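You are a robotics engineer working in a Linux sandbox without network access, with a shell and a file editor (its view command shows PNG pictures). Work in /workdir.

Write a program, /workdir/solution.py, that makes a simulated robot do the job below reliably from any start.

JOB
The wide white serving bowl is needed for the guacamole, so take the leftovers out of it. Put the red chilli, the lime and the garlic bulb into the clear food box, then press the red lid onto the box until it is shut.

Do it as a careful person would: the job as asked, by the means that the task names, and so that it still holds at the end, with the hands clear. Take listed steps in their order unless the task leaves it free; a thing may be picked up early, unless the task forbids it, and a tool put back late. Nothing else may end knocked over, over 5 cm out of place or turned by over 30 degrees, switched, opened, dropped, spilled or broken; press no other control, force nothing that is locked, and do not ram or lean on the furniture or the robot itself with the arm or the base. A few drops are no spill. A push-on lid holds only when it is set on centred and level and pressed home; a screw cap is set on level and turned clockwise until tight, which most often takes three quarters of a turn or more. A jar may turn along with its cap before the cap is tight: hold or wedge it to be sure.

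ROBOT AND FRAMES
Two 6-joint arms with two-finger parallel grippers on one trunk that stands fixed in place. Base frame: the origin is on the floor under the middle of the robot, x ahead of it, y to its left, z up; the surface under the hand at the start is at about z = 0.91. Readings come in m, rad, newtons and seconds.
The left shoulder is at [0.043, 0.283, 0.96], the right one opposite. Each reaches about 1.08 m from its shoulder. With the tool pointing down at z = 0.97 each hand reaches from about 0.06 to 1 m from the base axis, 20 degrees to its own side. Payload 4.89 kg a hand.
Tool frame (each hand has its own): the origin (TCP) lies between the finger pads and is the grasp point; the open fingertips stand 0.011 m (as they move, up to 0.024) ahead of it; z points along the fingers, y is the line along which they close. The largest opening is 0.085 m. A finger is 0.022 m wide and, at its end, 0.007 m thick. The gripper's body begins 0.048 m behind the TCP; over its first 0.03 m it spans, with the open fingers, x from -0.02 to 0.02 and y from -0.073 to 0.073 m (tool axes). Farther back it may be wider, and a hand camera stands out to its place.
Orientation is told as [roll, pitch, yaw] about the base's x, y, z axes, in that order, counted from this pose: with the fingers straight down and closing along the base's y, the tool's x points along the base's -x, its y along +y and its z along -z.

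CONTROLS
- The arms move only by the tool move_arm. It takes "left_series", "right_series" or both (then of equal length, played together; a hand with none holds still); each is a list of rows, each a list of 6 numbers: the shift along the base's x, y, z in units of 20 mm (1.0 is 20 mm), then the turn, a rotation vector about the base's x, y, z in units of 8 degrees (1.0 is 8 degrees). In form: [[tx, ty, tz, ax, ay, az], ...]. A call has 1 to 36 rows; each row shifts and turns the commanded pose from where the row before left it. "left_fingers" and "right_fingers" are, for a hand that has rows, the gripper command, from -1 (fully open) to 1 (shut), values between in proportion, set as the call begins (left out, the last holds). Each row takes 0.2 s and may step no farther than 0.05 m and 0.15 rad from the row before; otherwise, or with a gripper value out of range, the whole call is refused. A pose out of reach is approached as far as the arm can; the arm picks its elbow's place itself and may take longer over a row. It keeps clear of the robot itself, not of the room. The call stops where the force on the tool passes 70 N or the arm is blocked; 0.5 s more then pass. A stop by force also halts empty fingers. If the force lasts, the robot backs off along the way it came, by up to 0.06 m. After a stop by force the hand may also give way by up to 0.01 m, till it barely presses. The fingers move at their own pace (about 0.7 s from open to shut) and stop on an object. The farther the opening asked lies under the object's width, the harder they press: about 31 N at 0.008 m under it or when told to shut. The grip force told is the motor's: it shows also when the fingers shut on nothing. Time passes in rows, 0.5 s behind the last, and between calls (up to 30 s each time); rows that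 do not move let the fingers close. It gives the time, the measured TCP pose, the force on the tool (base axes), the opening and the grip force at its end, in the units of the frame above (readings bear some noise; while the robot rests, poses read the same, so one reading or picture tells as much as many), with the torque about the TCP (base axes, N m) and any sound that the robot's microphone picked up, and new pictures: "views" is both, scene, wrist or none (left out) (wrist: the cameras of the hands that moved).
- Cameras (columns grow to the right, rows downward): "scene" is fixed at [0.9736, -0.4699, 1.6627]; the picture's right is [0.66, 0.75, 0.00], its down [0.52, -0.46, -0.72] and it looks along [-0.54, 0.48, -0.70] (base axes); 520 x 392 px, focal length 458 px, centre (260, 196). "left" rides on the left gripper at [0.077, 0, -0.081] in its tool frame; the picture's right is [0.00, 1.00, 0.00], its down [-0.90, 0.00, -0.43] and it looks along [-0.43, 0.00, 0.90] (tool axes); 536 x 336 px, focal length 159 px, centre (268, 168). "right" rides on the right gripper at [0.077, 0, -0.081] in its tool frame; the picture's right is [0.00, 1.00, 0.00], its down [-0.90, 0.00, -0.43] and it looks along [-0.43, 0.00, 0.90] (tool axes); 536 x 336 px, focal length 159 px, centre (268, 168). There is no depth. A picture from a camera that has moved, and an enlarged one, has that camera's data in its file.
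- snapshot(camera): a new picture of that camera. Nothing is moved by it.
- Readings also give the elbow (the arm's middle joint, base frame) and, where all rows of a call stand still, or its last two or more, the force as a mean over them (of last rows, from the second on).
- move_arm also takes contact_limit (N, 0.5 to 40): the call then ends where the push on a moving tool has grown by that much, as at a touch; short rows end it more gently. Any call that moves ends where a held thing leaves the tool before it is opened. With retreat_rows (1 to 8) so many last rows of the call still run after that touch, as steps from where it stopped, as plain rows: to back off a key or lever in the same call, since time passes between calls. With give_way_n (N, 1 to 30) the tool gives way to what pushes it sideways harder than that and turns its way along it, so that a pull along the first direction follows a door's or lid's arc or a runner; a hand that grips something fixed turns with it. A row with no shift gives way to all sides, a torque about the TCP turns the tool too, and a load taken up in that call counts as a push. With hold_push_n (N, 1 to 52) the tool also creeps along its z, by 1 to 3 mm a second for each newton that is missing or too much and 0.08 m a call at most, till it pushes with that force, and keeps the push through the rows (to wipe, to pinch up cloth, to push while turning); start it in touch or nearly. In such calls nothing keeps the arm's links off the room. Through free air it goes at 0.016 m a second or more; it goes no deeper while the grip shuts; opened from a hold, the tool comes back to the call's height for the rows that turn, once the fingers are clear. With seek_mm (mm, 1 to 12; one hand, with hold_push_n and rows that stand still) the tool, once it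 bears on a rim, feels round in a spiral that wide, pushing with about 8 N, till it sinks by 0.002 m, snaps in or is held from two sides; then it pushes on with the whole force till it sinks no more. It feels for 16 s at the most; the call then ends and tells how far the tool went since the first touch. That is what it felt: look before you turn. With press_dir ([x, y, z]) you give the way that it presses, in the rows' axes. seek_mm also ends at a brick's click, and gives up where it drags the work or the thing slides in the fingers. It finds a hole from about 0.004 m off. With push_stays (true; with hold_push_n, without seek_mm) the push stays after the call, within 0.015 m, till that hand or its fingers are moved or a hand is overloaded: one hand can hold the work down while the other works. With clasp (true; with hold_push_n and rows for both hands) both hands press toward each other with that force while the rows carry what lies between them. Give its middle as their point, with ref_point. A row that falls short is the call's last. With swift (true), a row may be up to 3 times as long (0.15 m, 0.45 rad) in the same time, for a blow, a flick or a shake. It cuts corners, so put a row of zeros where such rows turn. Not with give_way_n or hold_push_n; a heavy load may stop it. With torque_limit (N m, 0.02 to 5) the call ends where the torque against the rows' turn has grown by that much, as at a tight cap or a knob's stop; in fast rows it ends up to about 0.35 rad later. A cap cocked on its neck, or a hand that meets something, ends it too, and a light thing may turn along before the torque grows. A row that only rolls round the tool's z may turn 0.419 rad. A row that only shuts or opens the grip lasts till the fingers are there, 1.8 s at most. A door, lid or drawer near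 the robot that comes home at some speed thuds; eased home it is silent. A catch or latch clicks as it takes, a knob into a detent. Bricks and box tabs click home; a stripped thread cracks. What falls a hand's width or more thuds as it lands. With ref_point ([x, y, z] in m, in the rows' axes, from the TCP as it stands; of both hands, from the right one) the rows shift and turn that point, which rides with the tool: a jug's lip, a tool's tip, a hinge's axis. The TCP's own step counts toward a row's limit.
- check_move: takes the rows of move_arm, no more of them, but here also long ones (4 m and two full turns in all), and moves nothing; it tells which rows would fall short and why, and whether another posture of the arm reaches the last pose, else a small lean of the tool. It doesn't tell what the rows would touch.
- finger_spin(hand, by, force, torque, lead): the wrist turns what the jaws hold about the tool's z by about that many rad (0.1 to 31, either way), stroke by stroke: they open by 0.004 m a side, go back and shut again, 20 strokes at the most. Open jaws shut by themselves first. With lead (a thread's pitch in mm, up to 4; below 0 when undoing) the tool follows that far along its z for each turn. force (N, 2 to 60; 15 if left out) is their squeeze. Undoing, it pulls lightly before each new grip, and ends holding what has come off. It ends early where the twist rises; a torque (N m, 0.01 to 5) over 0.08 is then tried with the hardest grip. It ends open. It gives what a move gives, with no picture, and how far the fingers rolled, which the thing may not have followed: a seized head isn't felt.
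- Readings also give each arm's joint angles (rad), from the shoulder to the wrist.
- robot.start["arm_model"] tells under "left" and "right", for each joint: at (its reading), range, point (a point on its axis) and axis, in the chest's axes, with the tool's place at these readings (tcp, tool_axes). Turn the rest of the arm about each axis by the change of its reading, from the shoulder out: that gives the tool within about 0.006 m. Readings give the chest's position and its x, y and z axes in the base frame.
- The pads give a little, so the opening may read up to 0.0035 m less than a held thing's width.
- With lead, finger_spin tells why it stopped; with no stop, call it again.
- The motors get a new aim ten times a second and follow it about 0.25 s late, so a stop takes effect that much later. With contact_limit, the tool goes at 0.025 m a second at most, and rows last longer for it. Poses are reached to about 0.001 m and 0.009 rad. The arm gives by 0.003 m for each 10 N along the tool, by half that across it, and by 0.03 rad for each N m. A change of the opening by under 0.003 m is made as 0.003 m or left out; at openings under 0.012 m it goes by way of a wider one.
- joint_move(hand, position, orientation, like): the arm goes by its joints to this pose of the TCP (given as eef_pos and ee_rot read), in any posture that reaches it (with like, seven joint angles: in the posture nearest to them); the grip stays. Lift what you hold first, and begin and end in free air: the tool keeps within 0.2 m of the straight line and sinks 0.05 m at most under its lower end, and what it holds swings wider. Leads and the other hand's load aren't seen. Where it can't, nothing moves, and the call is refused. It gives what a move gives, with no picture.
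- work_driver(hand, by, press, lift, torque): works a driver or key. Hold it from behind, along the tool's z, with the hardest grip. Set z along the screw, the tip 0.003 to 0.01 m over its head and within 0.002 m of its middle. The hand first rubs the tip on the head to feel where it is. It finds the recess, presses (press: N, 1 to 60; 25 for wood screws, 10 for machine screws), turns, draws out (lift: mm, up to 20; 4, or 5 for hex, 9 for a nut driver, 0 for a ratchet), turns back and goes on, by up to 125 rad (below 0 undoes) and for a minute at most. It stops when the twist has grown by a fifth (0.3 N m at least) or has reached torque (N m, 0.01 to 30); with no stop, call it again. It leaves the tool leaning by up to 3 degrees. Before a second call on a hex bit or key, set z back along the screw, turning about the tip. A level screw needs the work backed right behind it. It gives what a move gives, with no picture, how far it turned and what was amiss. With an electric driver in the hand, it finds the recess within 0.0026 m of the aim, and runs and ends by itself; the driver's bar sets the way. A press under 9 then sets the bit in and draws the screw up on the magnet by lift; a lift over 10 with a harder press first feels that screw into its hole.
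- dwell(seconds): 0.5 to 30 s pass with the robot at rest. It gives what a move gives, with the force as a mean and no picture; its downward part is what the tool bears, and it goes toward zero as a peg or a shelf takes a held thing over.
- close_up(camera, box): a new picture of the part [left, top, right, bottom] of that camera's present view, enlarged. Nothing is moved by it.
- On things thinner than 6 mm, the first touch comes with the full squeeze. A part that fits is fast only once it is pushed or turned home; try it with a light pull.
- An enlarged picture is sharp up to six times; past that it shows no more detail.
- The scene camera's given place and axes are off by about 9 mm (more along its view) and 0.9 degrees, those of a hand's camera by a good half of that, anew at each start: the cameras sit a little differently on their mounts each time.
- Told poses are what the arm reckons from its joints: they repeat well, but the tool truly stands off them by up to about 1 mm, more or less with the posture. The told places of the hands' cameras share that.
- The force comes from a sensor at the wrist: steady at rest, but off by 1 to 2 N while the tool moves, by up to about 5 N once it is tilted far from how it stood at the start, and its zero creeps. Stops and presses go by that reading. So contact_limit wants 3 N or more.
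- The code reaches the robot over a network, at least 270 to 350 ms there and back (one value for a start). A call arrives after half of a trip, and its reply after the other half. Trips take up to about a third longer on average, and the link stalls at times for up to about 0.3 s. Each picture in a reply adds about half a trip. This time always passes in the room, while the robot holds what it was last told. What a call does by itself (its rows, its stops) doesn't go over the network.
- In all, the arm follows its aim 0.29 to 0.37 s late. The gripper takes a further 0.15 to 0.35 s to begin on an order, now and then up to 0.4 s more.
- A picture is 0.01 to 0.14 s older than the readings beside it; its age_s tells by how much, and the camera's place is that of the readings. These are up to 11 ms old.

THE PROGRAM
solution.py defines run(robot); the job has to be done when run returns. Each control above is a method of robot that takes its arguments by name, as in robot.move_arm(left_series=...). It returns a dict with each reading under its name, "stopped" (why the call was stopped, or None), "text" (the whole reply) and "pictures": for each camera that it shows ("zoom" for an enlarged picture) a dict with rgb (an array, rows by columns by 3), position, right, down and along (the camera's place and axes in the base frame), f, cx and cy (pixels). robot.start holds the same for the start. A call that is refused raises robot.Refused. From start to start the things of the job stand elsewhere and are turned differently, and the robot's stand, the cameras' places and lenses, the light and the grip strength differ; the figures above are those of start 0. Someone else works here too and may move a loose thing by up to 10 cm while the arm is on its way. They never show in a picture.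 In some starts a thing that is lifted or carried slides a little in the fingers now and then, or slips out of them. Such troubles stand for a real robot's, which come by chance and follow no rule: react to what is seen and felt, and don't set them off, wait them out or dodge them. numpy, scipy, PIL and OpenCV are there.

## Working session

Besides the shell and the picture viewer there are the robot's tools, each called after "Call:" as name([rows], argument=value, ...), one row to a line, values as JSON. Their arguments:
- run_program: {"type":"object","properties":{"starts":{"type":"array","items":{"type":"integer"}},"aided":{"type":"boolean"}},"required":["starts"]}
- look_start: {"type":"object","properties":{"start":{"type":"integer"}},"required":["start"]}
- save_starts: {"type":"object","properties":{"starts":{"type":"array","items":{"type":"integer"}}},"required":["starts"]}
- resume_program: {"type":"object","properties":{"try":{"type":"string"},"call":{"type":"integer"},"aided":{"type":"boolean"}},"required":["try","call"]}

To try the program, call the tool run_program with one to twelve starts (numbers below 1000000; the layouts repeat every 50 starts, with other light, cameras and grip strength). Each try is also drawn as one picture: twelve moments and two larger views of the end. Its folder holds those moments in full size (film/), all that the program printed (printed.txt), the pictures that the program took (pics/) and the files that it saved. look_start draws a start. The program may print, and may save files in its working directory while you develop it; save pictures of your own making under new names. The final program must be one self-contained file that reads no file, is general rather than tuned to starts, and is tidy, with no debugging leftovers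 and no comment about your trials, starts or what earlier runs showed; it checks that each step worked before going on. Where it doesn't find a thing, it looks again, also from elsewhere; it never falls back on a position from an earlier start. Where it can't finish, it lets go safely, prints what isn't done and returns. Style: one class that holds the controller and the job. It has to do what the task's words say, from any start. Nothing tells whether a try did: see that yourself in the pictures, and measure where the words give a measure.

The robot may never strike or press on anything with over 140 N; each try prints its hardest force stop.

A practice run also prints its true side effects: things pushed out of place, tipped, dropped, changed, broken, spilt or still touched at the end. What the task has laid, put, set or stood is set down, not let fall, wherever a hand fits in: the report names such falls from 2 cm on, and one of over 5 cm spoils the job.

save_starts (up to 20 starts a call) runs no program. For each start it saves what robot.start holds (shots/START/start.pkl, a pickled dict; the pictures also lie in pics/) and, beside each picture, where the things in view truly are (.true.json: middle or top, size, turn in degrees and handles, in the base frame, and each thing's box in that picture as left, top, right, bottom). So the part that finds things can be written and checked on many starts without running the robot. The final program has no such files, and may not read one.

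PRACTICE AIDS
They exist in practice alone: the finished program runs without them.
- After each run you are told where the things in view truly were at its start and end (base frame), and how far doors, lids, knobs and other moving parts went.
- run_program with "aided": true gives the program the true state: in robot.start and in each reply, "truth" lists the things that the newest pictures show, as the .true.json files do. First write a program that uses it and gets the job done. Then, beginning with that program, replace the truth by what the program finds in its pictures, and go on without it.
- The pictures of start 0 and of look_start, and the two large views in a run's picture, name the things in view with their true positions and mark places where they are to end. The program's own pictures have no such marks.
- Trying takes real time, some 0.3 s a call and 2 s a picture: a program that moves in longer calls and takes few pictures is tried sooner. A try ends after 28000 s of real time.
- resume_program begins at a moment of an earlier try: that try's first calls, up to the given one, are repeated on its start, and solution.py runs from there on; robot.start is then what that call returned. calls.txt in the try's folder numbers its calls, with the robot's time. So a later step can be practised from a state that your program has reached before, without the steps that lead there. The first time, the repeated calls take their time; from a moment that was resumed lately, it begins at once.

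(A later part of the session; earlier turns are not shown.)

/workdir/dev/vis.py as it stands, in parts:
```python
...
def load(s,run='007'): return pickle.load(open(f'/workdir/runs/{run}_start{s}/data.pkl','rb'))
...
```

```bash
cd /workdir && sed -n 720,1100p main.py; cat dev/wrap.py; cat lg.sh mk.sh
```

```text
        return seen

    def inspect(self, vessel, hand):
        self.locate(vessel, hand)
        return self.note_foods(vessel, hand)

    def find_food(self, name, first):
        """Looks for a food in the vessels, beginning with `first`, then on the counter, then all over again from other sides."""
        lost_at = self.foods.pop(name).centre if name in self.foods else None
        for turn in (0, 1.3):
            for vessel in sorted(INSIDES, key=lambda vessel: vessel != first):
                self.inspect(vessel, "left")
                if name not in self.foods and turn:
                    middle = self.middle_yaw("left", self.things[vessel].position)
                    yaw = self.yaw_and_tilt("left", *self.aim["left"])[0]
                    self.look_down("left", self.things[vessel].position, BOWL_RIM + 0.13, yaw - np.copysign(turn, yaw - middle))
                    self.note_foods(vessel, "left")
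                if name in self.foods:
                    return
            if self.search_counter(name, lost_at):
                return
        raise RuntimeError(f"the {name} was not found")

    def search_counter(self, name, lost_at):
        """Looks over the open counter, first where the food was last, and confirms each find from close above."""
        for view in self.survey(tuple(SIDE), lost_at):
            under = np.append(view.origin[:2], COUNTER + 0.02)
            for offset in product((-0.13, 0, 0.13), (-0.13, 0, 0.13), (0,)):
                food = None if self.vessel_at(under + offset) == "bowl" else self.spot(name, view, under + offset, 0.13)
                if food is not None:
                    hand = self.handiest(food.centre, view.camera)
                    self.look_down(hand, food.centre, BOWL_RIM + 0.13)
                    food = self.spot(name, self.close_up(hand, food.centre, 0.09), food.centre, 0.04)
                if food is not None:
                    self.foods[name] = food
                    return True
        return False

    # ------------------------------------------------------------------ handling the foods

    @staticmethod
    def tilts(*degrees):
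        """Level rotation vectors of these sizes in many directions, and no tilt at all."""
        return [np.zeros(3)] + [np.radians(size) * np.array([np.cos(way), np.sin(way), 0])
                                for size in degrees for way in np.arange(0, 2 * np.pi, np.pi / (4 if size < 20 else 6))]

    @staticmethod
    def extent(name, food, way):
        """How far a food's body reaches from its middle line in a direction."""
        return (FOODS[name][:, 2] + (name != "chilli") * FOODS[name][:, 0] * (food.axis @ way)).max()

    @staticmethod
    def point_on(name, food, along):
        return food.centre + along * food.axis + np.interp(along, *FOODS[name].T[:2]) * food.bow

    def room_at(self, name, position, axes, width, opening):
        """The least clearance of the hand as it comes down round a food and closes on it, or the reverse."""
        points = np.vstack([self.hand_points(width), *(self.hand_points(opening) - back * UP for back in (0, 0.012, 0.024))])
        return self.clearance(points @ axes.T + position + 0.003 * UP, self.vessel_at(position), name).min()

    def can_approach(self, hand, position, axes):
        return all(self.reaches(hand, position - back * axes[:, 2], axes) for back in (0, APPROACH))

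    def plan_grasp(self, name, hand):
        """The grasp within reach that keeps the hand clearest of the vessel and the other foods."""
        food = self.foods[name]
        thin, ahead = name == "chilli", self.heading(food.axis)
        if thin:
            turns, tilts = (0, np.pi), np.radians([*product((0, -7, 7, -15, 15), (0, -10, 10, -20, 20, -30, 30), (0,))])
            holds = [*product((0.004, 0.012, 0.019, 0.026), (0.0065,), (0.01, 0.016))]
        else:
            turns, tilts = np.arange(0, 2 * np.pi, np.pi / 12), self.tilts(8, 16, 28)
            holds = [*product((0,), (0.009,), (0.013, 0.024))]
        best = Record(score=-np.inf)
        for turn, tilt in product(turns, tilts):
            axes = self.attitude(ahead + turn, self.turn(ahead * UP) @ tilt)
            width = 2 * self.extent(name, food, axes[:, 1])
            awkward = 0.004 * np.linalg.norm(tilt) + 0.25 * width + 0.012 * thin * np.linalg.norm(tilt)
            awkward += 0.0003 * abs(self.yaw_and_tilt(hand, food.centre, axes)[0] - self.middle_yaw(hand, food.centre))
            for along, depth, spare in holds:
                position = self.point_on(name, food, along) - (self.tip_ahead(width) - depth) * axes[:, 2]
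                score, opening = 0.1 * spare - 0.08 * abs(along - 0.014) - awkward, min(width + spare, MAX_OPENING)
                if score + GRASP_ROOM > best.score and self.can_approach(hand, position, axes):
                    room = self.room_at(name, position, axes, width, opening)
                    if score + min(room, GRASP_ROOM) > best.score:
                        best = Record(score=score + min(room, GRASP_ROOM), position=position, axes=axes, opening=opening, width=width, room=room)
        if not np.isfinite(best.score):
            raise RuntimeError(f"the {name} is out of reach")
        return best

    def squeeze(self, hand, width, force):
        """Closes the fingers step by step until they hold with about this force; tells whether something of this width is there."""
        asked = min(width + 0.006, self.opening(hand))
        while asked > max(width - 0.014, 0.006):
            asked -= FINGER_STEP
            self.set_fingers(hand, asked)
            if self.grip_force(hand) > 1:
                missing = (force - self.grip_force(hand)) / GRIP_STIFFNESS
                if missing > FINGER_STEP / 4:
                    if missing < FINGER_STEP:
                        self.set_fingers(hand, asked + FINGER_STEP)
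                    self.set_fingers(hand, asked - missing)
                if self.grip_force(hand) > force / 2:
                    return True
        return False

    def pick(self, name, hand, grasp):
        """Takes a food up, after a last look that it has not moved; tells whether it is in the hand."""
        food, axes, back = self.foods[name], grasp.axes, APPROACH * grasp.axes[:, 2]
        self.travel(hand, grasp.position - back, axes, opening=grasp.opening)
        seen = self.spot(name, self.close_up(hand, food.centre, 0.08), food.centre, 0.012)
        if seen is None:
            return False
        trim = (seen.centre - food.centre) * (0.5, 0.5, 0)
        food.centre, position = food.centre + trim, grasp.position + trim
        if self.move(hand, (position - back, axes), (position - back / 8, axes), step=0.005, touch=4):
            self.move(hand, (position, axes), step=0.0015, touch=3)
        if (position - self.pose(hand)[0]) @ axes[:, 2] < 0.005:
            if self.squeeze(hand, grasp.width, GRIP_FORCE[name]):
                self.held = Record(name=name, hand=hand, pose=self.within(food, *self.pose(hand)), taken_at=self.aim[hand])
                self.shift(hand, -back, step=0.012)
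                if self.still_holding():
                    return True
            self.set_fingers(hand, grasp.opening)
        self.move(hand, (position - back, axes), step=0.012)
        return False

    def set_aside(self, wanted, hand):
        """Moves the food that crowds another most round the bowl's axis, so that it comes to rest as it did before."""
        point = self.point_on(wanted, self.foods[wanted], 0.024 * (wanted == "chilli"))
        others = [name for name, food in self.foods.items() if name != wanted and self.vessel_at(food.centre) == "bowl"]
        name = min(others, key=lambda name: np.linalg.norm(self.foods[name].centre - point) - RADIUS[name])
        centre, grasp = self.foods[name].centre, self.plan_grasp(name, hand)
        middle, best = self.things["bowl"].position, Record(score=-np.inf)
        for angle in np.radians(np.arange(50, 311, 10)):
            spin = self.turn(angle * UP)
            position, place = (middle + spin @ (spot - middle) for spot in (grasp.position, centre))
            room = min(self.room_at(name, position, spin @ grasp.axes, grasp.width, grasp.width + RELEASE_GAP), self.food_clearance(place, name) - RADIUS[name])
            score = np.linalg.norm(place - point) + 6 * min(room, 0.002)
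            if score > best.score and self.can_approach(hand, position, spin @ grasp.axes):
                best = Record(score=score, spin=spin)
        if not np.isfinite(best.score) or not self.pick(name, hand, grasp):
            return
        position, axes = self.held.taken_at
        position, axes = middle + best.spin @ (position - middle), best.spin @ axes
        self.move(hand, (position - APPROACH * axes[:, 2], axes))
        if self.still_holding():
            self.move(hand, (position - 0.002 * UP, axes), step=0.005, touch=3)
            self.release()
            self.move(hand, (position - APPROACH * axes[:, 2], axes), step=0.012)

    def release(self):
        hand = self.held.hand
        self.still_holding()
        self.set_fingers(hand, self.opening(hand) + RELEASE_GAP)
        self.held = None

    def still_holding(self):
        """Checks the grip, and notes where the hand is in case the load has left it."""
        held = self.held
        if held is None:
            return False
        if held.name in FOODS:
            self.foods[held.name] = self.carried(held.pose, *self.pose(held.hand))
        if self.grip_force(held.hand) < 1:
            self.held = None
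        return self.held is not None

    def relief(self, ignore, margin):
        """A function that tells how low a rigid set of points can come over places in the box, keeping a margin sideways."""
        x, y, _ = self.things["box"].position
        grid = self.grid((x - 0.16, x + 0.16, y - 0.16, y + 0.16), 0.001, 0)
        heights = np.where(self.outward("bowl", grid) < 0.008, BOWL_RIM, np.interp(self.outward("box", grid) + margin, *INSIDES["box"].T))
        for name, food in self.foods.items():
            for centre, radius in zip(*self.balls(name, food)) if name != ignore else ():
                inside = (radius + margin / 2) ** 2 - ((grid - centre)[..., :2] ** 2).sum(-1)
                heights = np.where(inside > 0, np.maximum(heights, centre[2] + np.sqrt(abs(inside))), heights)

        def lowest(points, places):
            cells = np.round((places[:, None, :2] + points[:, :2] - grid[0, 0, :2]) / 0.001).astype(int).clip(0, min(heights.shape) - 1)
            return (heights[cells[..., 0], cells[..., 1]] - points[:, 2]).max(1)

        return lowest

    def underside(self, name, food):
        """Points on the lower half of a food, from its middle."""
        centres, radii = self.balls(name, food)
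        dips, ways = ((0.1, 0.8), 4) if name == "chilli" else ((0, 0.3, 0.6, 0.9, 1.2), 14)
        rays = [(np.cos(dip) * np.cos(way), np.cos(dip) * np.sin(way), -np.sin(dip))
                for dip in dips for way in self.heading(food.axis) + np.arange(ways) * 2 * np.pi / ways] + [(0, 0, -1)]
        return (centres[::2, None] + radii[::2, None, None] * np.array(rays)).reshape(-1, 3) - food.centre

    def plan_release(self):
        """Where and how to set the held food down: lowest in the box, flat on its floor, and leaving room for what follows."""
        held, box = self.held, self.things["box"]
        name, thin = held.name, held.name == "chilli"
        opening = self.opening(held.hand) + RELEASE_GAP
        hand_points = self.hand_points(opening) - held.pose.centre
        lowest, snug = self.relief(name, 0.003), self.relief(name, 0.001)
        local = self.grid((-0.004, 0.005, -0.016, 0.017) if thin else (-0.044, 0.045, -0.012, 0.013), 0.002, 0).reshape(-1, 3)
        places = box.position + local @ box.axes.T
        wish = 0.7 * abs(local[:, 1]) if thin else 0.1 * abs(local[:, 0])
        if name == "lime" and "chilli" in self.foods:
            wish = 0.15 * (places - box.position) @ self.foods["chilli"].axis
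        turns = [-self.heading(TOOL_DOWN @ held.pose.axis)] if thin else np.pi / 2 + np.radians([0, -15, 15, -30, 30])
        best = Record(cost=np.inf)
        for turn, flip, tilt in product(turns, (0, np.pi), self.tilts(8, 16, 24, 34)):
            axes = self.attitude(self.heading(box.axes[:, 0]) + turn + flip, box.axes @ tilt)
            food_points = self.underside(name, self.carried(held.pose, 0, axes))
            heights = np.maximum(lowest(hand_points @ axes.T, places) + 0.002, snug(food_points, places))
            fall = heights + food_points[:, 2].min() - BOX_FLOOR
            perch = snug(food_points, places) + food_points[:, 2].min() - BOX_FLOOR
            costs = fall + 2 * np.maximum(fall - 0.012, 0) + 1.5 * perch - wish + 0.008 * np.linalg.norm(tilt)
            costs += 0.1 * thin * np.linalg.norm(np.cross(axes @ held.pose.axis, box.axes[:, 0]))
            costs += 0.0005 * abs(self.yaw_and_tilt(held.hand, box.position, axes)[0] - self.yaw_and_tilt(held.hand, *self.aim[held.hand])[0])
            k = costs.argmin()
            position = np.append(places[k, :2], heights[k]) - axes @ held.pose.centre
            over = position + (BOX_RIM + 0.015 - BOX_FLOOR - fall[k]) * UP
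            if costs[k] < best.cost and self.reaches(held.hand, position, axes) and self.reaches(held.hand, over, axes):
                best = Record(cost=costs[k], position=position, over=over, axes=axes, opening=opening, fall=fall[k], perch=perch[k], local=local[k])
        if not np.isfinite(best.cost):
            raise RuntimeError("the box is out of reach")
        return best

    def check_grip(self):
        """Measures how the held food lies between the fingers."""
        held = self.held
        position, axes = self.pose(held.hand)
        expected = self.carried(held.pose, position, axes)
        seen = self.spot(held.name, self.close_up(held.hand, expected.centre, HALF_LENGTH[held.name] + 0.02), expected.centre, 0.03, expected)
        if seen is not None:
            held.pose = self.within(seen, position, axes)

    def place(self):
        """Sets the held food down in the box."""
        hand, box = self.held.hand, self.things["box"]
        for _ in range(4):
            release = self.plan_release()
            self.look_down(hand, self.things["box"].position, BOX_RIM + 0.19, self.yaw_and_tilt(hand, release.position, release.axes)[0])
            if self.still_holding():
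                self.inspect("box", hand)
            if not self.still_holding():
                return
            self.check_grip()
            release, box = self.plan_release(), self.things["box"]
            self.travel(hand, release.over, release.axes)
            if not self.still_holding():
                return
            if self.measure("box", self.close_up(hand, box.position, 0.1)) and np.linalg.norm(self.things["box"].position - box.position) > 0.004:
                continue
            self.move(hand, (release.position, release.axes), step=0.004, touch=3)
            if not self.still_holding():
                break
            if self.pose(hand)[0][2] - release.position[2] + release.fall < 0.02:
                break
            self.move(hand, (release.over, release.axes), step=0.015)
        else:
            self.move(hand, (release.position, release.axes), step=0.004, touch=3)
        if self.held is not None:
            self.release()
        self.move(hand, (release.over, release.axes), step=0.01)

    def tuck(self, name):
        """Pushes the chilli against a side of the box, or a round food against an end; tells whether that was needed."""
        food, box, thin = self.foods[name], self.things["box"], name == "chilli"
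        across = box.axes[:, int(thin)]
        way = across * np.copysign(1, across @ (food.centre - box.position))
        wall = SHAPES["box"].outline[int(thin)] + np.interp(BOX_FLOOR + RADIUS[name], *INSIDES["box"][1:, ::-1].T)
        slack = wall - way @ (food.centre - box.position) - self.extent(name, food, way)
        if slack + 0.03 * thin * abs(food.axis @ way) < 0.004:
            return False
        hand, opening = self.handiest(food.centre + 0.07 * UP, "left"), 0.03 * thin
        lead = self.extent(name, food, way) + (FINGER_HALF_WIDTH if thin else 0.013)
        lowest = self.relief(None, 0.002)
        starts = food.centre - (lead + np.arange(0.002, 0.022, 0.001))[:, None] * way
        ends = food.centre + (np.linspace(-0.002, slack, 6) - lead)[:, None] * way
        rest = self.relief(name, 0.002)
        best = Record(cost=np.inf)
        for flip, tilt in product((-np.pi / 2, np.pi / 2), self.tilts(6, 12, 24)):
            axes = self.attitude(self.heading(box.axes[:, 0]) + flip, box.axes @ tilt)
            tip = self.tip_ahead(opening) * axes[:, 2]
            points = self.hand_points(opening) @ axes.T - tip
            heights = np.maximum(lowest(points, starts), rest(points, ends).max()) + 0.002
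            heights = np.maximum(heights, BOX_FLOOR + RADIUS[name] - 0.009)
            k = (heights - 0.2 * np.minimum(np.arange(len(starts)) * 0.001, 0.005)).argmin()
            start, end = (np.append(place[:2], heights[k]) - tip for place in (starts[k], ends[-1]))
            over = start + (BOX_RIM + 0.02 - heights[k]) * UP
            cost = heights[k] + 0.01 * np.linalg.norm(tilt)
            cost += 0.0003 * abs(self.yaw_and_tilt(hand, start, axes)[0] - self.yaw_and_tilt(hand, *self.aim[hand])[0])
            if cost < best.cost and all(self.reaches(hand, position, axes) for position in (over, start, end)):
                best = Record(cost=cost, over=over, start=start, end=end, axes=axes, height=heights[k])
        if not np.isfinite(best.cost):
            return False
        self.travel(hand, best.over, best.axes, opening=opening)
        self.move(hand, (best.start, best.axes), step=0.004, touch=3)
        if self.pose(hand)[0][2] < best.start[2] + 0.004:
            self.move(hand, (np.append(best.end[:2], self.aim[hand][0][2]), best.axes), step=0.002, touch=4)
            self.shift(hand, -0.003 * way)
        self.shift(hand, (best.over[2] - self.aim[hand][0][2]) * UP, step=0.015)
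        return True

    def carrier(self, name):
        """The left hand, unless the right one is much nearer to the farther of the food and the box."""
        far = {hand: max(np.linalg.norm((point - self.base[hand])[:2]) for point in (self.foods[name].centre, self.things["box"].position)) for hand in SIDE}
        return "right" if far["left"] > max(0.9, far["right"] + 0.03) else "left"

    def pack(self, name):
        """Brings one food into the box and moves it aside there if others are to follow."""
        self.find_food(name, "bowl")
        for attempt in range(10):
            if self.vessel_at(self.foods[name].centre) == "box":
                break
            hand, picked = self.carrier(name), False
            grasp = self.plan_grasp(name, hand)
            crowded = sum(self.vessel_at(self.foods[other].centre) == "bowl" for other in self.foods) > 1 and self.vessel_at(grasp.position) == "bowl"
            if crowded and grasp.room < 0.001 and attempt % 3 < 2:
                self.set_aside(name, hand)
            else:
                picked = self.pick(name, hand, grasp)
            if picked:
                self.place()
            self.find_food(name, "box" if picked else "bowl")
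        if self.vessel_at(self.foods[name].centre) != "box":
            raise RuntimeError(f"the {name} could not be moved")
        self.undone.remove(name)
        for _ in range(3 if set(self.undone) & set(FOODS) else 0):
            if not self.tuck(name):
                break
            self.find_food(name, "box")

    # ------------------------------------------------------------------ the job

    def look_around(self):
        """Calibrates the hand cameras on the counter's pattern and gets a first fix on the box, the bowl and the lid."""
        pictures = {hand: [self.robot.start["pictures"][hand]] for hand in SIDE}
        for stations in LOOKOUTS:
            for x, y, height, yaw in stations:
                self.play({hand: self.path(hand, [(np.array([x, side * y, COUNTER + height]), self.attitude(side * yaw))], 0.045) for hand, side in SIDE.items()})
                for hand in SIDE:
                    pictures[hand].append(self.snapshot(hand))
            if all([self.calibrate(hand, pictures[hand]) for hand in SIDE]):
                break
        views = [self.view(hand, picture) for hand in SIDE for picture in pictures[hand]]
        for name in SHAPES:
            found = self.search(name, views, WORK_AREA)
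            if found.score > 0.55:
                self.things[name] = self.fit_outline(name, views, found)
        for name in INSIDES:
            if name not in self.things:
                self.locate(name, "left")

    def run(self):
        self.look_around()
        for name in FOODS:
            self.pack(name)
        for hand in SIDE:
            self.park(hand)


def run(robot):
    LeftoverPacker(robot).run()


# ---- development wrapper
import time as _time, pickle as _pickle
_LOG = open("log.txt", "w")
def _fmt(v):
    if isinstance(v, np.ndarray):
        return str(np.round(v, 4).tolist()) if v.size <= 3 else (f"R(h={np.degrees(np.arctan2(v[1,0],v[0,0])):.1f},z={np.round(v[:,2],2).tolist()})" if v.shape == (3, 3) else f"arr{v.shape}")
    if isinstance(v, Record):
        return "view" if hasattr(v, "rgb") else "{" + " ".join(f"{k}={_fmt(x)}" for k, x in vars(v).items()) + "}"
    if isinstance(v, (float, np.floating)):
        return f"{v:.4f}"
    if isinstance(v, (tuple, list)):
        return "(" + ",".join(_fmt(x) for x in v[:4]) + ")"
        return "{" + " ".join(str(k) for k in v) + "}"
    return str(v)
class _Spy:
    def __init__(self, robot):
        self._r = robot; self.start = robot.start; self.Refused = robot.Refused; self.truth = {}; self.n = 0; self.t = 0
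    def __getattr__(self, name):
        def call(**kw):
            r = getattr(self._r, name)(**kw); self.n += 1; self.t = r.get("t", self.t)
            for x in r.get("truth") or []:
                key = (x["centre"], x["yaw"], x["tilt"])
                if x["name"] in ("chilli", "lime", "garlic bulb", "food box", "lid", "serving bowl") and self.truth.get(x["name"]) != key:
                    self.truth[x["name"]] = key; print(f"      TRUE {x['name']} {key}", file=_LOG)
            if name == "move_arm":
                h = "left" if "left_series" in kw else "right"
                heard = [l for l in r["text"].splitlines() if l.startswith("heard")]
                print(f"    #{self.n} t={self.t} {h[0]} rows={len(kw[h+'_series'])} {r[h+'_eef_pos']} {r[h+'_ee_rot']} w={r[h+'_width']}/{r[h+'_finger_force']} F={r[h+'_contact_force']} {str(r['stopped'] or '')[:48] + (r['stopped'] or '')[-_TAIL:]} {heard or ''}", file=_LOG)
            _LOG.flush()
            return r
        return call
_DUMP = []; _TAIL = 1
def _trace(name):
    inner = getattr(LeftoverPacker, name)
    def outer(self, *a, **k):
        if name in _ENTER:
            print(f"> {name} {_fmt(a[:2])} #{self.robot.n}", file=_LOG)
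        out = inner(self, *a, **k)
        print(f"  = {name} {a[0] if a and isinstance(a[0], str) else ''} -> {_fmt(out)}", file=_LOG); _LOG.flush()
        if name in ("spot", "fit_outline") and _SAVE:
            _DUMP.append((name, a, k, out, self.robot.n, dict(self.things), dict(self.robot.truth)))
        return out
    setattr(LeftoverPacker, name, outer)
_SAVE = True
_ENTER = ("pack", "pick", "place", "tuck", "find_food", "search_counter", "take_lid", "lay_lid", "press_lid", "let_go", "set_aside")
for _n in _ENTER + ("spot", "fit_outline", "plan_grasp", "plan_release", "calibrate", "plan_pinch"):
    if hasattr(LeftoverPacker, _n):
        _trace(_n)
def run(robot):
    packer = LeftoverPacker(_Spy(robot))
    try:
        packer.run()
    finally:
        _pickle.dump((packer.tone, packer.mount, _DUMP), open("dump.pkl", "wb"))
        print("sim time", packer.robot.t, "calls", packer.robot.n)
#!/bin/sh
# lg.sh run from-pattern nlines
sed -n "/$2/,\$p" runs/$1*/log.txt | grep -v "${4:-spot lime\|spot garlic\|fit_outline\|find_food}" | sed 's/: the force on the t.*/ TOUCH/; s/ (left hand)//; s/ (right hand)//; s/stopped in //; s/^ *//' | cut -c1-200 | head -$3
#!/bin/sh
cat /workdir/main.py /workdir/dev/wrap.py > /workdir/solution.py && python3 -m py_compile /workdir/solution.py
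```

```bash
cd /workdir && ls runs/015*/ && ./lg.sh 015 "> pack" 260
```

```text
calls.txt
dump.pkl
film
film.png
log.txt
pics
printed.txt
solution.py
> pack (chilli) #9
#10 t=19.5 l rows=6 [0.7019, 0.2565, 1.1071] [0.0, -0.002, 1.401] w=0.0851/0.0 F=[0.9, 0.7, -0.5]  
= spot chilli -> {centre=[0.692, 0.2017, 0.9265] axis=[-0.3233, -0.9463, 0.0026] bow=[0.0217, -0.0074, 0.0] error=0.0004}
= plan_grasp chilli -> {score=-0.0137 position=[0.6903, 0.1896, 0.9448] axes=R(h=-108.9,z=[-0.12, 0.04, -0.99]) opening=0.0270 width=0.0170 room=-0.0079}
> set_aside (chilli,left) #12
= plan_grasp garlic bulb -> {score=-0.0071 position=[0.6392, 0.1818, 0.9648] axes=R(h=-160.9,z=[0.0, 0.0, -1.0]) opening=0.0760 width=0.0520 room=0.0047}
> pick (garlic bulb,left) #12
#13 t=25.6 r rows=11 [0.4203, -0.5608, 1.1897] [0.002, -0.002, 0.002] w=0.0851/0.0 F=[-0.4, 0.3, 0.4]  
#14 t=28.9 l rows=10 [0.6378, 0.1814, 1.0642] [0.0, 0.0, 0.334] w=0.0763/0.0 F=[-0.8, 0.3, -0.2]  
#16 t=34.3 l rows=19 [0.6353, 0.1809, 0.9759] [0.0, 0.0, 0.335] w=0.0763/0.1 F=[1.0, 0.5, 0.5]  
#17 t=37.0 l rows=9 [0.6355, 0.1809, 0.9631] [0.0, 0.0, 0.335] w=0.0763/0.1 F=[1.0, 0.8, -0.2]  
#18 t=38.8 l rows=1 [0.6355, 0.1809, 0.9631] [0.0, 0.0, 0.335] w=0.0553/0.0 F=[0.9, 0.2, 0.1]  
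TRUE chilli ([0.69, 0.204, 0.928], -112.0, 5)
TRUE lime ([0.662, 0.226, 0.942], -40.0, 10)
#19 t=40.6 l rows=1 [0.6355, 0.1809, 0.9631] [0.0, 0.0, 0.335] w=0.054/4.7 F=[0.9, 0.4, 0.4]  
TRUE chilli ([0.687, 0.203, 0.929], -116.0, 6)
TRUE lime ([0.661, 0.226, 0.942], -40.0, 9)
#20 t=41.9 l rows=1 [0.6355, 0.1809, 0.9631] [0.0, 0.0, 0.335] w=0.054/3.5 F=[1.1, 0.6, 0.5]  
TRUE chilli ([0.687, 0.201, 0.931], -116.0, 5)
#21 t=43.5 l rows=1 [0.6355, 0.1809, 0.9632] [0.0, 0.0, 0.335] w=0.054/11.2 F=[1.1, 0.6, 0.1]  
TRUE chilli ([0.687, 0.201, 0.931], -115.0, 6)
TRUE lime ([0.662, 0.227, 0.942], -40.0, 9)
TRUE garlic bulb ([0.645, 0.182, 1.045], -40.0, 43)
#22 t=46.2 l rows=9 [0.6348, 0.181, 1.0632] [0.0, 0.0, 0.335] w=0.0524/6.4 F=[0.8, 0.3, -1.3]  
= pick garlic bulb -> True
TRUE garlic bulb ([0.72, 0.241, 1.045], 171.0, 43)
#23 t=51.0 l rows=19 [0.7281, 0.2457, 1.0638] [0.005, -0.002, -2.281] w=0.0524/6.1 F=[0.0, 1.0, -0.5]  
TRUE chilli ([0.686, 0.2, 0.931], -116.0, 4)
TRUE lime ([0.662, 0.226, 0.942], -40.0, 9)
TRUE garlic bulb ([0.721, 0.241, 0.957], 173.0, 39)
#24 t=55.9 l rows=21 [0.7289, 0.2456, 0.9749] [0.005, -0.002, -2.279] w=0.0524/6.2 F=[0.8, 0.6, -0.8] row 20 TOUCH
TRUE chilli ([0.686, 0.199, 0.931], -116.0, 5)
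TRUE garlic bulb ([0.727, 0.234, 0.949], 157.0, 39)
#25 t=57.5 l rows=1 [0.7289, 0.2457, 0.9748] [0.005, -0.002, -2.278] w=0.0616/0.0 F=[0.7, 0.7, -0.4]  
#26 t=60.1 l rows=8 [0.7281, 0.2452, 1.0645] [0.002, 0.0, -2.284] w=0.0616/0.1 F=[0.6, 0.3, 0.0]  
= set_aside chilli -> None
#27 t=62.3 l rows=6 [0.6523, 0.1583, 1.1078] [0.002, 0.002, -2.284] w=0.0616/0.1 F=[0.4, 0.9, 0.4]  
= spot chilli -> {centre=[0.6836, 0.1967, 0.9265] axis=[-0.4434, -0.8963, -0.0028] bow=[0.1405, -0.0679, 0.0] error=0.0004}
= plan_grasp chilli -> {score=0.0010 position=[0.6723, 0.1732, 0.9448] axes=R(h=-116.3,z=[0.0, 0.0, -1.0]) opening=0.0330 width=0.0170 room=0.0052}
> pick (chilli,left) #29
#30 t=70.9 l rows=27 [0.6701, 0.1731, 1.045] [0.002, 0.0, 1.112] w=0.0328/0.0 F=[0.5, 0.6, 0.5]  
= spot chilli -> {centre=[0.6877, 0.2023, 0.9266] axis=[-0.4491, -0.8935, -0.0012] bow=[0.1205, -0.0587, 0.0] error=0.0009}
#32 t=76.3 l rows=19 [0.6724, 0.1758, 0.9572] [0.002, 0.0, 1.11] w=0.0328/0.1 F=[0.5, 0.2, 0.7]  
#33 t=79.1 l rows=9 [0.6725, 0.1754, 0.9445] [0.002, 0.0, 1.11] w=0.0328/0.2 F=[0.7, -0.1, 0.1]  
TRUE chilli ([0.685, 0.199, 0.931], -116.0, 6)
TRUE lime ([0.661, 0.226, 0.942], -40.0, 9)
#34 t=80.7 l rows=1 [0.6726, 0.1754, 0.9446] [0.002, 0.0, 1.11] w=0.0196/0.1 F=[1.3, -0.2, 0.6]  
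TRUE chilli ([0.685, 0.2, 0.932], -118.0, 11)
#35 t=82.5 l rows=1 [0.6725, 0.1753, 0.9445] [0.002, 0.0, 1.11] w=0.0173/2.0 F=[0.9, -0.9, 0.5]  
TRUE chilli ([0.685, 0.199, 0.931], -117.0, 11)
TRUE lime ([0.659, 0.223, 0.942], -39.0, 17)
#36 t=84.3 l rows=1 [0.6725, 0.1753, 0.9445] [0.002, 0.0, 1.11] w=0.02/0.0 F=[0.7, -0.5, 0.3]  
TRUE chilli ([0.685, 0.199, 0.932], -118.0, 12)
#37 t=85.9 l rows=1 [0.6726, 0.1752, 0.9445] [0.0, 0.0, 1.11] w=0.0173/3.6 F=[1.2, -0.4, 0.2]  
TRUE chilli ([0.681, 0.2, 1.029], -111.0, 14)
TRUE lime ([0.656, 0.217, 0.941], -38.0, 30)
#38 t=88.6 l rows=9 [0.672, 0.1757, 1.044] [0.0, 0.0, 1.11] w=0.0164/2.4 F=[0.5, 0.7, -1.0]  
= pick chilli -> True
> place () #38
= plan_release  -> {cost=0.0308 position=[0.6558, -0.1235, 0.9592] over=[0.6558, -0.1235, 1.0126] axes=R(h=-85.1,z=[0.0, 0.0, -1.0]) opening=0.0254 fall=0.0185 perch=0.0000 local=[-0.002, -0.002, 0.0]
TRUE chilli ([0.641, -0.012, 1.065], -80.0, 14)
#39 t=91.3 l rows=8 [0.6452, -0.0376, 1.0792] [0.002, -0.002, 1.655] w=0.0164/2.3 F=[0.6, 1.4, -0.2]  
TRUE chilli ([0.641, -0.012, 1.052], -80.0, 14)
#40 t=92.6 l rows=1 [0.6454, -0.0375, 1.0664] [0.002, -0.002, 1.655] w=0.0164/1.7 F=[0.6, 0.2, 0.1]  
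= spot chilli -> None
= plan_release  -> {cost=0.0290 position=[0.6529, -0.1221, 0.9582] over=[0.6529, -0.1221, 1.0126] axes=R(h=-84.9,z=[0.0, 0.0, -1.0]) opening=0.0254 fall=0.0176 perch=0.0000 local=[0.002, 0.0, 0.0]}
TRUE chilli ([0.646, -0.097, 0.997], -79.0, 14)
#44 t=96.7 l rows=6 [0.6511, -0.1224, 1.0118] [0.001, -0.002, 1.663] w=0.0164/2.3 F=[0.1, 0.6, -0.1]  
TRUE chilli ([0.646, -0.097, 0.943], -79.0, 14)
#46 t=101.0 l rows=14 [0.6511, -0.1229, 0.9573] [0.0, -0.002, 1.663] w=0.0164/2.4 F=[0.3, -0.5, 0.3]  
TRUE chilli ([0.656, -0.096, 0.923], -76.0, 136)
#47 t=102.6 l rows=1 [0.651, -0.1229, 0.9572] [0.0, -0.002, 1.663] w=0.0259/0.0 F=[0.2, -0.4, 0.2]  
#48 t=104.8 l rows=6 [0.6505, -0.1229, 1.0118] [0.0, -0.002, 1.663] w=0.0259/0.1 F=[1.4, 0.9, -0.8]  
= place  -> None
#49 t=107.0 l rows=6 [0.6442, -0.0396, 1.0663] [0.0, 0.0, 1.663] w=0.0259/0.1 F=[1.0, 0.1, -0.2]  
= spot chilli -> {centre=[0.656, -0.0969, 0.9228] axis=[0.2421, -0.9701, -0.0164] bow=[0.3853, 0.1067, 0.0] error=0.0003}
> tuck (chilli) #51
#52 t=112.9 l rows=15 [0.6325, -0.0994, 1.0144] [-0.001, 0.103, 0.091] w=0.0301/0.1 F=[1.0, -0.2, 0.5]  
#53 t=117.7 l rows=19 [0.6327, -0.0999, 0.9398] [-0.001, 0.103, 0.093] w=0.0301/0.1 F=[0.3, 0.3, 0.6]  
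TRUE chilli ([0.671, -0.094, 0.923], -80.0, 136)
#54 t=121.1 l rows=12 [0.6568, -0.0974, 0.9403] [-0.001, 0.103, 0.093] w=0.0301/0.1 F=[0.1, 0.4, 0.3]  
#55 t=122.4 l rows=1 [0.654, -0.0975, 0.9407] [-0.001, 0.103, 0.093] w=0.0301/0.1 F=[0.5, 0.2, -0.3]  
#56 t=124.4 l rows=5 [0.6538, -0.0973, 1.0138] [-0.001, 0.103, 0.093] w=0.0301/0.0 F=[1.0, -0.1, -1.1]  
= tuck chilli -> True
#57 t=126.4 l rows=5 [0.7062, -0.0919, 1.0662] [0.003, 0.0, 0.092] w=0.0301/0.0 F=[0.1, 0.4, -0.3]  
= spot chilli -> {centre=[0.6704, -0.0959, 0.9227] axis=[0.1649, -0.9863, -0.0089] bow=[0.3108, 0.0599, 0.0] error=0.0003}
> tuck (chilli) #59
#60 t=129.9 l rows=5 [0.6416, -0.099, 1.0143] [0.003, 0.0, 0.092] w=0.0301/0.0 F=[0.5, 0.7, -0.3]  
#61 t=134.7 l rows=19 [0.642, -0.0988, 0.9398] [0.003, 0.0, 0.092] w=0.0301/0.0 F=[0.1, 0.7, -0.1]  
#62 t=137.1 l rows=7 [0.6534, -0.0975, 0.9395] [0.003, 0.0, 0.092] w=0.0301/0.0 F=[-0.2, -0.5, -0.1]  
#63 t=138.2 l rows=1 [0.6505, -0.0977, 0.94] [0.003, 0.0, 0.092] w=0.0301/0.1 F=[0.2, -0.3, -0.5]  
#64 t=140.4 l rows=6 [0.6504, -0.0977, 1.0152] [0.002, 0.0, 0.092] w=0.0301/0.0 F=[1.5, 0.4, -0.5]  
= tuck chilli -> True
#65 t=142.4 l rows=5 [0.7052, -0.0915, 1.0673] [0.003, 0.0, 0.092] w=0.0301/0.1 F=[0.0, 0.5, -0.4]  
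= spot chilli -> {centre=[0.6708, -0.0963, 0.9226] axis=[0.1662, -0.9861, -0.0047] bow=[0.2897, 0.0558, 0.0] error=0.0003}
> tuck (chilli) #67
#68 t=145.9 l rows=5 [0.6414, -0.099, 1.0153] [0.003, 0.0, 0.092] w=0.0301/0.0 F=[0.0, 0.0, 0.1]  
#69 t=150.7 l rows=19 [0.642, -0.0987, 0.9408] [0.003, 0.0, 0.092] w=0.0301/0.1 F=[1.1, 0.3, 0.2]  
#70 t=153.1 l rows=7 [0.6536, -0.0979, 0.9411] [0.003, 0.0, 0.092] w=0.0301/0.1 F=[0.5, 0.6, -0.4]  
#71 t=154.3 l rows=1 [0.6506, -0.098, 0.9407] [0.003, 0.0, 0.092] w=0.0301/0.0 F=[1.4, 0.4, 0.2]  
#72 t=156.4 l rows=6 [0.6505, -0.098, 1.0159] [0.002, 0.0, 0.092] w=0.0301/0.1 F=[0.9, 0.5, -1.1]  
= tuck chilli -> True
#73 t=158.4 l rows=5 [0.7044, -0.0908, 1.0683] [0.003, 0.0, 0.092] w=0.0301/0.1 F=[0.7, 0.6, -0.4]  
= spot chilli -> {centre=[0.6704, -0.0968, 0.9225] axis=[0.1644, -0.9864, -0.0084] bow=[0.2924, 0.056, 0.0] error=0.0003}
= pack chilli -> None
> pack (lime) #75
#76 t=163.0 l rows=10 [0.741, 0.2023, 1.1089] [0.002, 0.0, 0.092] w=0.0301/0.0 F=[1.0, 0.2, 0.2]  
#79 t=165.2 l rows=1 [0.7464, 0.2058, 1.1089] [0.003, 0.0, 0.092] w=0.0301/0.0 F=[0.6, -0.3, -0.2]  
= spot chilli -> None
= plan_grasp lime -> {score=-0.0060 position=[0.6574, 0.2164, 0.9525] axes=R(h=148.4,z=[0.0, 0.0, -1.0]) opening=0.0725 width=0.0485 room=0.0072}
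> pick (lime,left) #81
#82 t=169.4 l rows=7 [0.654, 0.2164, 1.0537] [0.002, -0.002, -0.551] w=0.0727/0.1 F=[1.3, 0.5, 0.4]  
#84 t=174.7 l rows=19 [0.6543, 0.2164, 0.9654] [0.002, -0.002, -0.55] w=0.0727/0.1 F=[0.6, 0.7, 0.5]  
#85 t=177.4 l rows=9 [0.6545, 0.2161, 0.9523] [0.002, -0.002, -0.55] w=0.0727/0.1 F=[0.2, 0.4, -0.2]  
#86 t=179.0 l rows=1 [0.6545, 0.2162, 0.9523] [0.002, -0.002, -0.55] w=0.052/0.2 F=[0.3, 0.5, 0.2]  
TRUE lime ([0.655, 0.215, 0.941], -38.0, 30)
#87 t=180.8 l rows=1 [0.6546, 0.2162, 0.9523] [0.002, -0.002, -0.55] w=0.0488/0.1 F=[0.5, 0.5, 0.3]  
#88 t=182.7 l rows=1 [0.6545, 0.2161, 0.9525] [0.002, -0.002, -0.55] w=0.0472/5.2 F=[0.4, -0.3, 1.1]  
#89 t=184.5 l rows=1 [0.6546, 0.2161, 0.9526] [0.002, -0.002, -0.55] w=0.0497/0.1 F=[0.2, 0.3, 0.0]  
#90 t=186.1 l rows=1 [0.6545, 0.216, 0.9528] [0.002, -0.002, -0.55] w=0.0468/7.0 F=[0.4, 0.2, 0.3]  
TRUE lime ([0.655, 0.215, 1.041], -38.0, 30)
#91 t=188.8 l rows=9 [0.6541, 0.2163, 1.0527] [0.002, -0.002, -0.55] w=0.0468/7.7 F=[0.7, 0.4, -1.4]  
= pick lime -> True
> place () #91
= plan_release  -> {cost=0.0030 position=[0.6419, -0.1203, 0.9528] over=[0.6419, -0.1203, 1.0216] axes=R(h=172.9,z=[0.24, -0.33, -0.91]) opening=0.0558 fall=0.0031 perch=0.0001 local=[-0.026, 0.006, 0
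TRUE lime ([0.702, -0.076, 1.069], 14.0, 30)
#92 t=195.0 l rows=10 [0.7006, -0.0754, 1.0804] [0.0, 0.002, 0.374] w=0.0468/7.0 F=[0.7, -0.4, -0.1]  
TRUE lime ([0.703, -0.075, 1.055], 14.0, 30)
#93 t=196.2 l rows=1 [0.7007, -0.0752, 1.0671] [0.0, 0.004, 0.374] w=0.0468/7.4 F=[1.2, -0.1, -0.7]  
TRUE lime ([0.703, -0.075, 1.056], 14.0, 30)
= spot chilli -> {centre=[0.6706, -0.0962, 0.9227] axis=[0.1648, -0.9862, -0.0155] bow=[0.3154, 0.0584, 0.0] error=0.0004}
= plan_release  -> {cost=0.0001 position=[0.6486, -0.1217, 0.9518] over=[0.6486, -0.1217, 1.0238] axes=R(h=6.4,z=[0.21, -0.18, -0.96]) opening=0.0558 fall=0.0000 perch=0.0000 local=[-0.026, 0.006, 0.0
TRUE lime ([0.645, -0.122, 1.012], -178.0, 44)
#97 t=208.1 l rows=30 [0.6442, -0.1212, 1.0231] [0.2, 0.194, -3.03] w=0.0468/7.5 F=[0.8, 1.1, -0.8]  
TRUE lime ([0.645, -0.123, 1.012], -178.0, 44)
TRUE chilli ([0.672, -0.095, 0.923], -81.0, 141)
TRUE lime ([0.649, -0.123, 0.94], -178.0, 44)
#99 t=213.2 l rows=18 [0.648, -0.122, 0.9522] [0.2, 0.192, -3.028] w=0.0468/7.4 F=[0.1, 0.2, 0.1]  
TRUE chilli ([0.672, -0.095, 0.923], -80.0, 138)
TRUE lime ([0.648, -0.121, 0.939], -174.0, 51)
#100 t=214.8 l rows=1 [0.6479, -0.122, 0.9522] [0.195, 0.199, -3.03] w=0.056/0.0 F=[0.2, -0.1, -0.5]  
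TRUE chilli ([0.672, -0.095, 0.923], -81.0, 138)
TRUE lime ([0.649, -0.12, 0.939], -174.0, 51)
#101 t=217.4 l rows=8 [0.6475, -0.1218, 1.0242] [0.195, 0.199, -3.03] w=0.056/0.1 F=[0.7, 1.1, -1.2]  
= place  -> None
#102 t=219.6 l rows=6 [0.5955, -0.112, 1.0672] [0.005, 0.002, -2.847] w=0.056/0.0 F=[1.3, -0.2, -0.2]  
= spot chilli -> {centre=[0.6717, -0.0937, 0.9225] axis=[0.1593, -0.9872, -0.0096] bow=[0.4484, 0.1055, 0.0] error=0.0004}
> tuck (lime) #104
#105 t=224.2 l rows=4 [0.643, -0.0777, 1.0158] [0.004, 0.002, -3.045] w=0.0/22.7 F=[1.1, 0.4, 0.1]  
#106 t=228.3 l rows=16 [0.6437, -0.078, 0.9532] [0.003, 0.002, -3.054] w=0.0/22.4 F=[0.7, -0.3, -0.3]  
TRUE chilli ([0.68, -0.105, 0.923], -85.0, 136)
TRUE food box ([0.656, -0.105, 0.94], 96.0, 0)
TRUE lime ([0.652, -0.14, 0.939], -162.0, 52)
#107 t=232.3 l rows=15 [0.6456, -0.1058, 0.9534] [0.003, 0.002, -3.054] w=0.0/22.7 F=[0.7, 1.5, -0.8]  
#108 t=233.5 l rows=1 [0.6461, -0.1029, 0.9534] [0.003, 0.002, -3.054] w=0.0/22.4 F=[0.2, 0.2, -0.2]  
#109 t=235.4 l rows=5 [0.6456, -0.1028, 1.0145] [0.003, 0.002, -3.054] w=0.0/22.9 F=[0.9, 0.2, -0.1]  
= tuck lime -> True
#110 t=237.2 l rows=4 [0.5958, -0.1128, 1.0667] [0.003, 0.003, -2.847] w=0.0/22.3 F=[0.3, 0.4, -0.6]  
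= spot chilli -> {centre=[0.679, -0.1068, 0.9226] axis=[0.0787, -0.9969, -0.0085] bow=[0.45, 0.0602, 0.0] error=0.0003}
> tuck (lime) #112
#113 t=240.9 l rows=5 [0.6512, -0.0981, 1.0146] [-0.002, -0.208, -3.047] w=0.0/22.9 F=[0.9, 0.6, -0.1]  
#114 t=243.3 l rows=7 [0.6516, -0.0984, 0.9897] [-0.002, -0.208, -3.046] w=0.0/22.8 F=[0.7, -0.1, 0.5]  
#115 t=246.3 l rows=10 [0.6532, -0.116, 0.9903] [-0.002, -0.206, -3.046] w=0.0/22.3 F=[0.6, 0.4, -0.7]  
#116 t=247.6 l rows=1 [0.6531, -0.1129, 0.9906] [-0.002, -0.206, -3.046] w=0.0/22.6 F=[0.5, 0.5, -0.5]  
#117 t=249.0 l rows=2 [0.653, -0.1131, 1.0145] [-0.002, -0.206, -3.046] w=0.0/22.9 F=[0.5, 0.6, -0.6]  
= tuck lime -> True
#118 t=250.9 l rows=5 [0.5994, -0.1218, 1.0666] [0.0, -0.004, -2.854] w=0.0/22.3 F=[0.1, 0.2, -0.6]  
= spot chilli -> {centre=[0.679, -0.1049, 0.9228] axis=[0.0885, -0.996, -0.0143] bow=[0.4508, 0.0615, 0.0] error=0.0004}
> tuck (lime) #120
#121 t=254.5 l rows=4 [0.6471, -0.098, 1.0157] [0.003, 0.004, -3.048] w=0.0/23.0 F=[0.9, 0.4, -0.5]  
#122 t=258.7 l rows=16 [0.6473, -0.0982, 0.9526] [0.003, 0.006, -3.046] w=0.0/22.6 F=[-0.2, 0.5, 0.1]  
TRUE chilli ([0.68, -0.114, 0.923], -84.0, 136)
TRUE food box ([0.657, -0.115, 0.94], 97.0, 0)
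TRUE lime ([0.653, -0.15, 0.939], -160.0, 53)
#123 t=261.4 l rows=9 [0.6486, -0.1162, 0.9527] [0.003, 0.006, -3.046] w=0.0/22.6 F=[0.6, 1.9, 0.6]  
TRUE lime ([0.653, -0.15, 0.939], -159.0, 53)
#124 t=262.6 l rows=1 [0.6485, -0.1133, 0.9525] [0.003, 0.006, -3.046] w=0.0/22.4 F=[0.9, 0.9, -0.3]  
#125 t=264.7 l rows=5 [0.6481, -0.1132, 1.0146] [0.003, 0.006, -3.046] w=0.0/22.2 F=[0.5, 0.3, 0.2]  
= tuck lime -> True
#126 t=266.5 l rows=4 [0.6004, -0.1218, 1.0664] [0.002, 0.002, -2.855] w=0.0/22.5 F=[1.1, -0.5, -0.5]  
= spot chilli -> {centre=[0.6799, -0.1147, 0.9225] axis=[0.099, -0.9951, 0.0026] bow=[0.4602, 0.0687, 0.0] error=0.0003}
= pack lime -> None
> pack (garlic bulb) #128
#129 t=270.9 l rows=10 [0.6484, 0.1629, 1.1073] [0.003, -0.002, -2.435] w=0.0/22.6 F=[0.8, 0.2, -0.3]  
= spot chilli -> None
= plan_grasp garlic bulb -> {score=-0.0075 position=[0.7297, 0.2348, 0.9651] axes=R(h=-141.6,z=[0.05, 0.13, -0.99]) opening=0.0760 width=0.0520 room=0.0061}
> pick (garlic bulb,left) #131
#132 t=279.5 l rows=26 [0.7256, 0.2225, 1.0638] [0.071, -0.119, 0.671] w=0.0763/0.0 F=[0.2, 0.1, -0.5]  
#134 t=284.8 l rows=19 [0.7276, 0.2322, 0.9771] [0.071, -0.119, 0.671] w=0.0763/0.1 F=[0.8, 0.7, -1.1]  
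#135 t=287.5 l rows=9 [0.7284, 0.2344, 0.9644] [0.071, -0.119, 0.671] w=0.0763/0.0 F=[1.1, 0.1, -0.1]  
TRUE garlic bulb ([0.724, 0.234, 0.949], 159.0, 40)
#136 t=289.3 l rows=1 [0.7284, 0.2343, 0.9644] [0.071, -0.119, 0.671] w=0.0553/0.2 F=[1.3, 0.6, 0.0]  
TRUE garlic bulb ([0.724, 0.235, 0.949], 160.0, 40)
#137 t=291.1 l rows=1 [0.7284, 0.2343, 0.9645] [0.071, -0.119, 0.671] w=0.0533/1.1 F=[0.9, 0.3, -0.2]  
#138 t=292.9 l rows=1 [0.7284, 0.2343, 0.9645] [0.071, -0.119, 0.671] w=0.056/0.0 F=[1.0, 0.6, 0.1]  
TRUE garlic bulb ([0.724, 0.234, 0.949], 160.0, 40)
#139 t=294.5 l rows=1 [0.7284, 0.2343, 0.9645] [0.071, -0.119, 0.671] w=0.0527/10.3 F=[1.1, 0.0, 0.2]  
TRUE garlic bulb ([0.719, 0.221, 1.048], 160.0, 40)
#140 t=297.2 l rows=9 [0.7231, 0.2212, 1.0638] [0.071, -0.119, 0.671] w=0.0527/10.5 F=[0.5, 0.6, -0.6]  
= pick garlic bulb -> True
> place () #140
= plan_release  -> {cost=0.0025 position=[0.6507, -0.0896, 0.9553] over=[0.6507, -0.0896, 1.0233] axes=R(h=-143.5,z=[-0.02, 0.14, -0.99]) opening=0.0617 fall=0.0040 perch=0.0000 local=[0.026, 0.002, 0
TRUE garlic bulb ([0.694, -0.081, 1.06], 164.0, 35)
#141 t=301.9 l rows=10 [0.7003, -0.0797, 1.0793] [0.001, 0.0, 0.644] w=0.0508/5.1 F=[1.4, 0.5, -0.3]  
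TRUE garlic bulb ([0.695, -0.081, 1.048], 164.0, 35)
#142 t=303.1 l rows=1 [0.7007, -0.0792, 1.067] [0.001, 0.0, 0.644] w=0.0508/4.6 F=[0.4, 0.4, -0.7]  
= spot chilli -> {centre=[0.6798, -0.1124, 0.9224] axis=[0.1011, -0.9948, -0.013] bow=[0.3511, 0.0521, 0.0] error=0.0005}
= plan_release  -> {cost=-0.0020 position=[0.6519, -0.0913, 0.9613] over=[0.6519, -0.0913, 1.0333] axes=R(h=-143.1,z=[0.0, 0.0, -1.0]) opening=0.0598 fall=0.0000 perch=0.0000 local=[0.02, 0.002, 0.0]}
TRUE garlic bulb ([0.645, -0.092, 1.014], 164.0, 35)
#146 t=308.7 l rows=5 [0.6514, -0.0906, 1.0333] [0.001, 0.0, 0.644] w=0.0508/4.8 F=[0.8, 0.4, -0.2]  
TRUE garlic bulb ([0.646, -0.092, 1.014], 164.0, 35)
TRUE garlic bulb ([0.645, -0.092, 0.943], 164.0, 34)
#148 t=313.9 l rows=18 [0.6515, -0.0903, 0.9617] [0.001, 0.0, 0.644] w=0.0508/4.9 F=[0.1, 0.6, 1.1]  
TRUE chilli ([0.681, -0.114, 0.923], -84.0, 136)
TRUE garlic bulb ([0.65, -0.09, 0.942], 167.0, 25)
#149 t=315.4 l rows=1 [0.6515, -0.0903, 0.9608] [0.001, 0.0, 0.644] w=0.0605/0.2 F=[0.1, 0.6, 0.6]  
#150 t=318.0 l rows=8 [0.651, -0.0905, 1.0328] [0.001, 0.0, 0.644] w=0.0605/0.0 F=[0.8, 0.9, -1.0]  
= place  -> None
#151 t=319.8 l rows=4 [0.7017, -0.0797, 1.0668] [0.001, 0.0, 0.644] w=0.0605/0.2 F=[0.2, 0.5, -0.2]  
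= spot chilli -> {centre=[0.6816, -0.1303, 0.9228] axis=[0.0457, -0.999, -0.003] bow=[0.2018, 0.0182, 0.0] error=0.0010}
= pack garlic bulb -> None
#154 t=325.7 l rows=17 [0.4198, 0.5612, 1.1898] [-0.007, 0.0, -0.002] w=0.0605/0.1 F=[0.9, 0.9, -0.8]  
```

```bash
cd /workdir && cat tab.py | head -30; ls shots/0 shots/0/pics; python3 - <<'E'
import json,glob,collections,numpy as np
H=collections.defaultdict(list)
for s in range(50):
    T={}
    for f in glob.glob(f'shots/{s}/**/*.true.json',recursive=True):
        d=json.load(open(f)); 
        for x in (d if isinstance(d,list) else d.get('things',[])):
            T[x['name']]=x
    if s==0: print(T)
    for n,x in T.items():
        if 'size' in x: H[n].append((*x['size'],x.get('centre',[0,0,0])[2]))
for n,v in H.items(): print(n,len(v),np.round(np.max(v,0),3))
E
```

```text
import json,pickle,glob,sys
for i in range(int(sys.argv[1]),int(sys.argv[2])):
    T={}
    for c in ['scene','left','right']:
        for t in json.load(open(f'shots/{i}/pics/000_{c}.true.json'))['things']:
            T.setdefault(t['name'],t)
    s=pickle.load(open(f'shots/{i}/start.pkl','rb'))
    print('==',i,s['left_eef_pos'],s['right_eef_pos'],s['chest position'],s['pictures']['scene']['position'],s['pictures']['scene']['f'],s['pictures']['left']['f'],s['pictures']['right']['f'])
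    for n,t in sorted(T.items()):
        print('   ',n.ljust(14),{k:v for k,v in t.items() if k not in ('name','box','foot_top_z')})
shots/0:
pics
start.pkl

shots/0/pics:
000_left.json
000_left.png
000_left.true.json
000_right.json
000_right.png
000_right.true.json
000_scene.json
000_scene.png
000_scene.true.json
{'chilli': {'name': 'chilli', 'centre': [0.694, 0.204, 0.928], 'size': [0.123, 0.018, 0.02], 'yaw': -108.0, 'tilt': 13, 'foot_top_z': [0.915, 0.941], 'box': [239, 187, 278, 198]}, 'food box': {'name': 'food box', 'centre': [0.652, -0.096, 0.94], 'size': [0.162, 0.09, 0.061], 'yaw': 95.0, 'tilt': 0, 'foot_top_z': [0.91, 0.971], 'box': [104, 165, 181, 205]}, 'lime': {'name': 'lime', 'centre': [0.665, 0.227, 0.941], 'size': [0.059, 0.048, 0.046], 'yaw': -34.0, 'tilt': 0, 'foot_top_z': [0.918, 0.964], 'box': [258, 178, 277, 198]}, 'garlic bulb': {'name': 'garlic bulb', 'centre': [0.645, 0.183, 0.948], 'size': [0.056, 0.056, 0.051], 'yaw': -41.0, 'tilt': 41, 'foot_top_z': [0.903, 0.994], 'box': [239, 171, 261, 192]}, 'lid': {'name': 'lid', 'centre': [0.63, -0.341, 0.918], 'size': [0.17, 0.098, 0.017], 'yaw': -90.0, 'tilt': 0, 'foot_top_z': [0.91, 0.927], 'box': [23, 155, 100, 188]}, 'serving bowl': {'name': 'serving bowl', 'centre': [0.69, 0.2, 0.96], 'size': [0.25, 0.246, 0.1], 'yaw': -90.0, 'tilt': 0, 'foot_top_z': [0.91, 1.01], 'box': [203, 163, 308, 248]}, 'black phone': {'name': 'black phone', 'centre': [0.828, -0.254, 0.914], 'size': [0.14, 0.068, 0.009], 'yaw': -85.0, 'tilt': 0, 'foot_top_z': [0.91, 0.919], 'box': [98, 215, 148, 234]}}
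chilli 50 [0.123 0.018 0.02  0.928]
food box 50 [0.162 0.09  0.061 0.94 ]
lime 50 [0.059 0.048 0.046 0.941]
garlic bulb 50 [0.056 0.056 0.051 0.948]
lid 41 [0.17  0.098 0.017 0.918]
serving bowl 42 [0.25  0.246 0.1   0.96 ]
black phone 9 [0.14  0.068 0.009 0.914]
potato masher 6 [0.257 0.09  0.06  0.94 ]
fork 1 [0.195 0.025 0.022 0.921]
```

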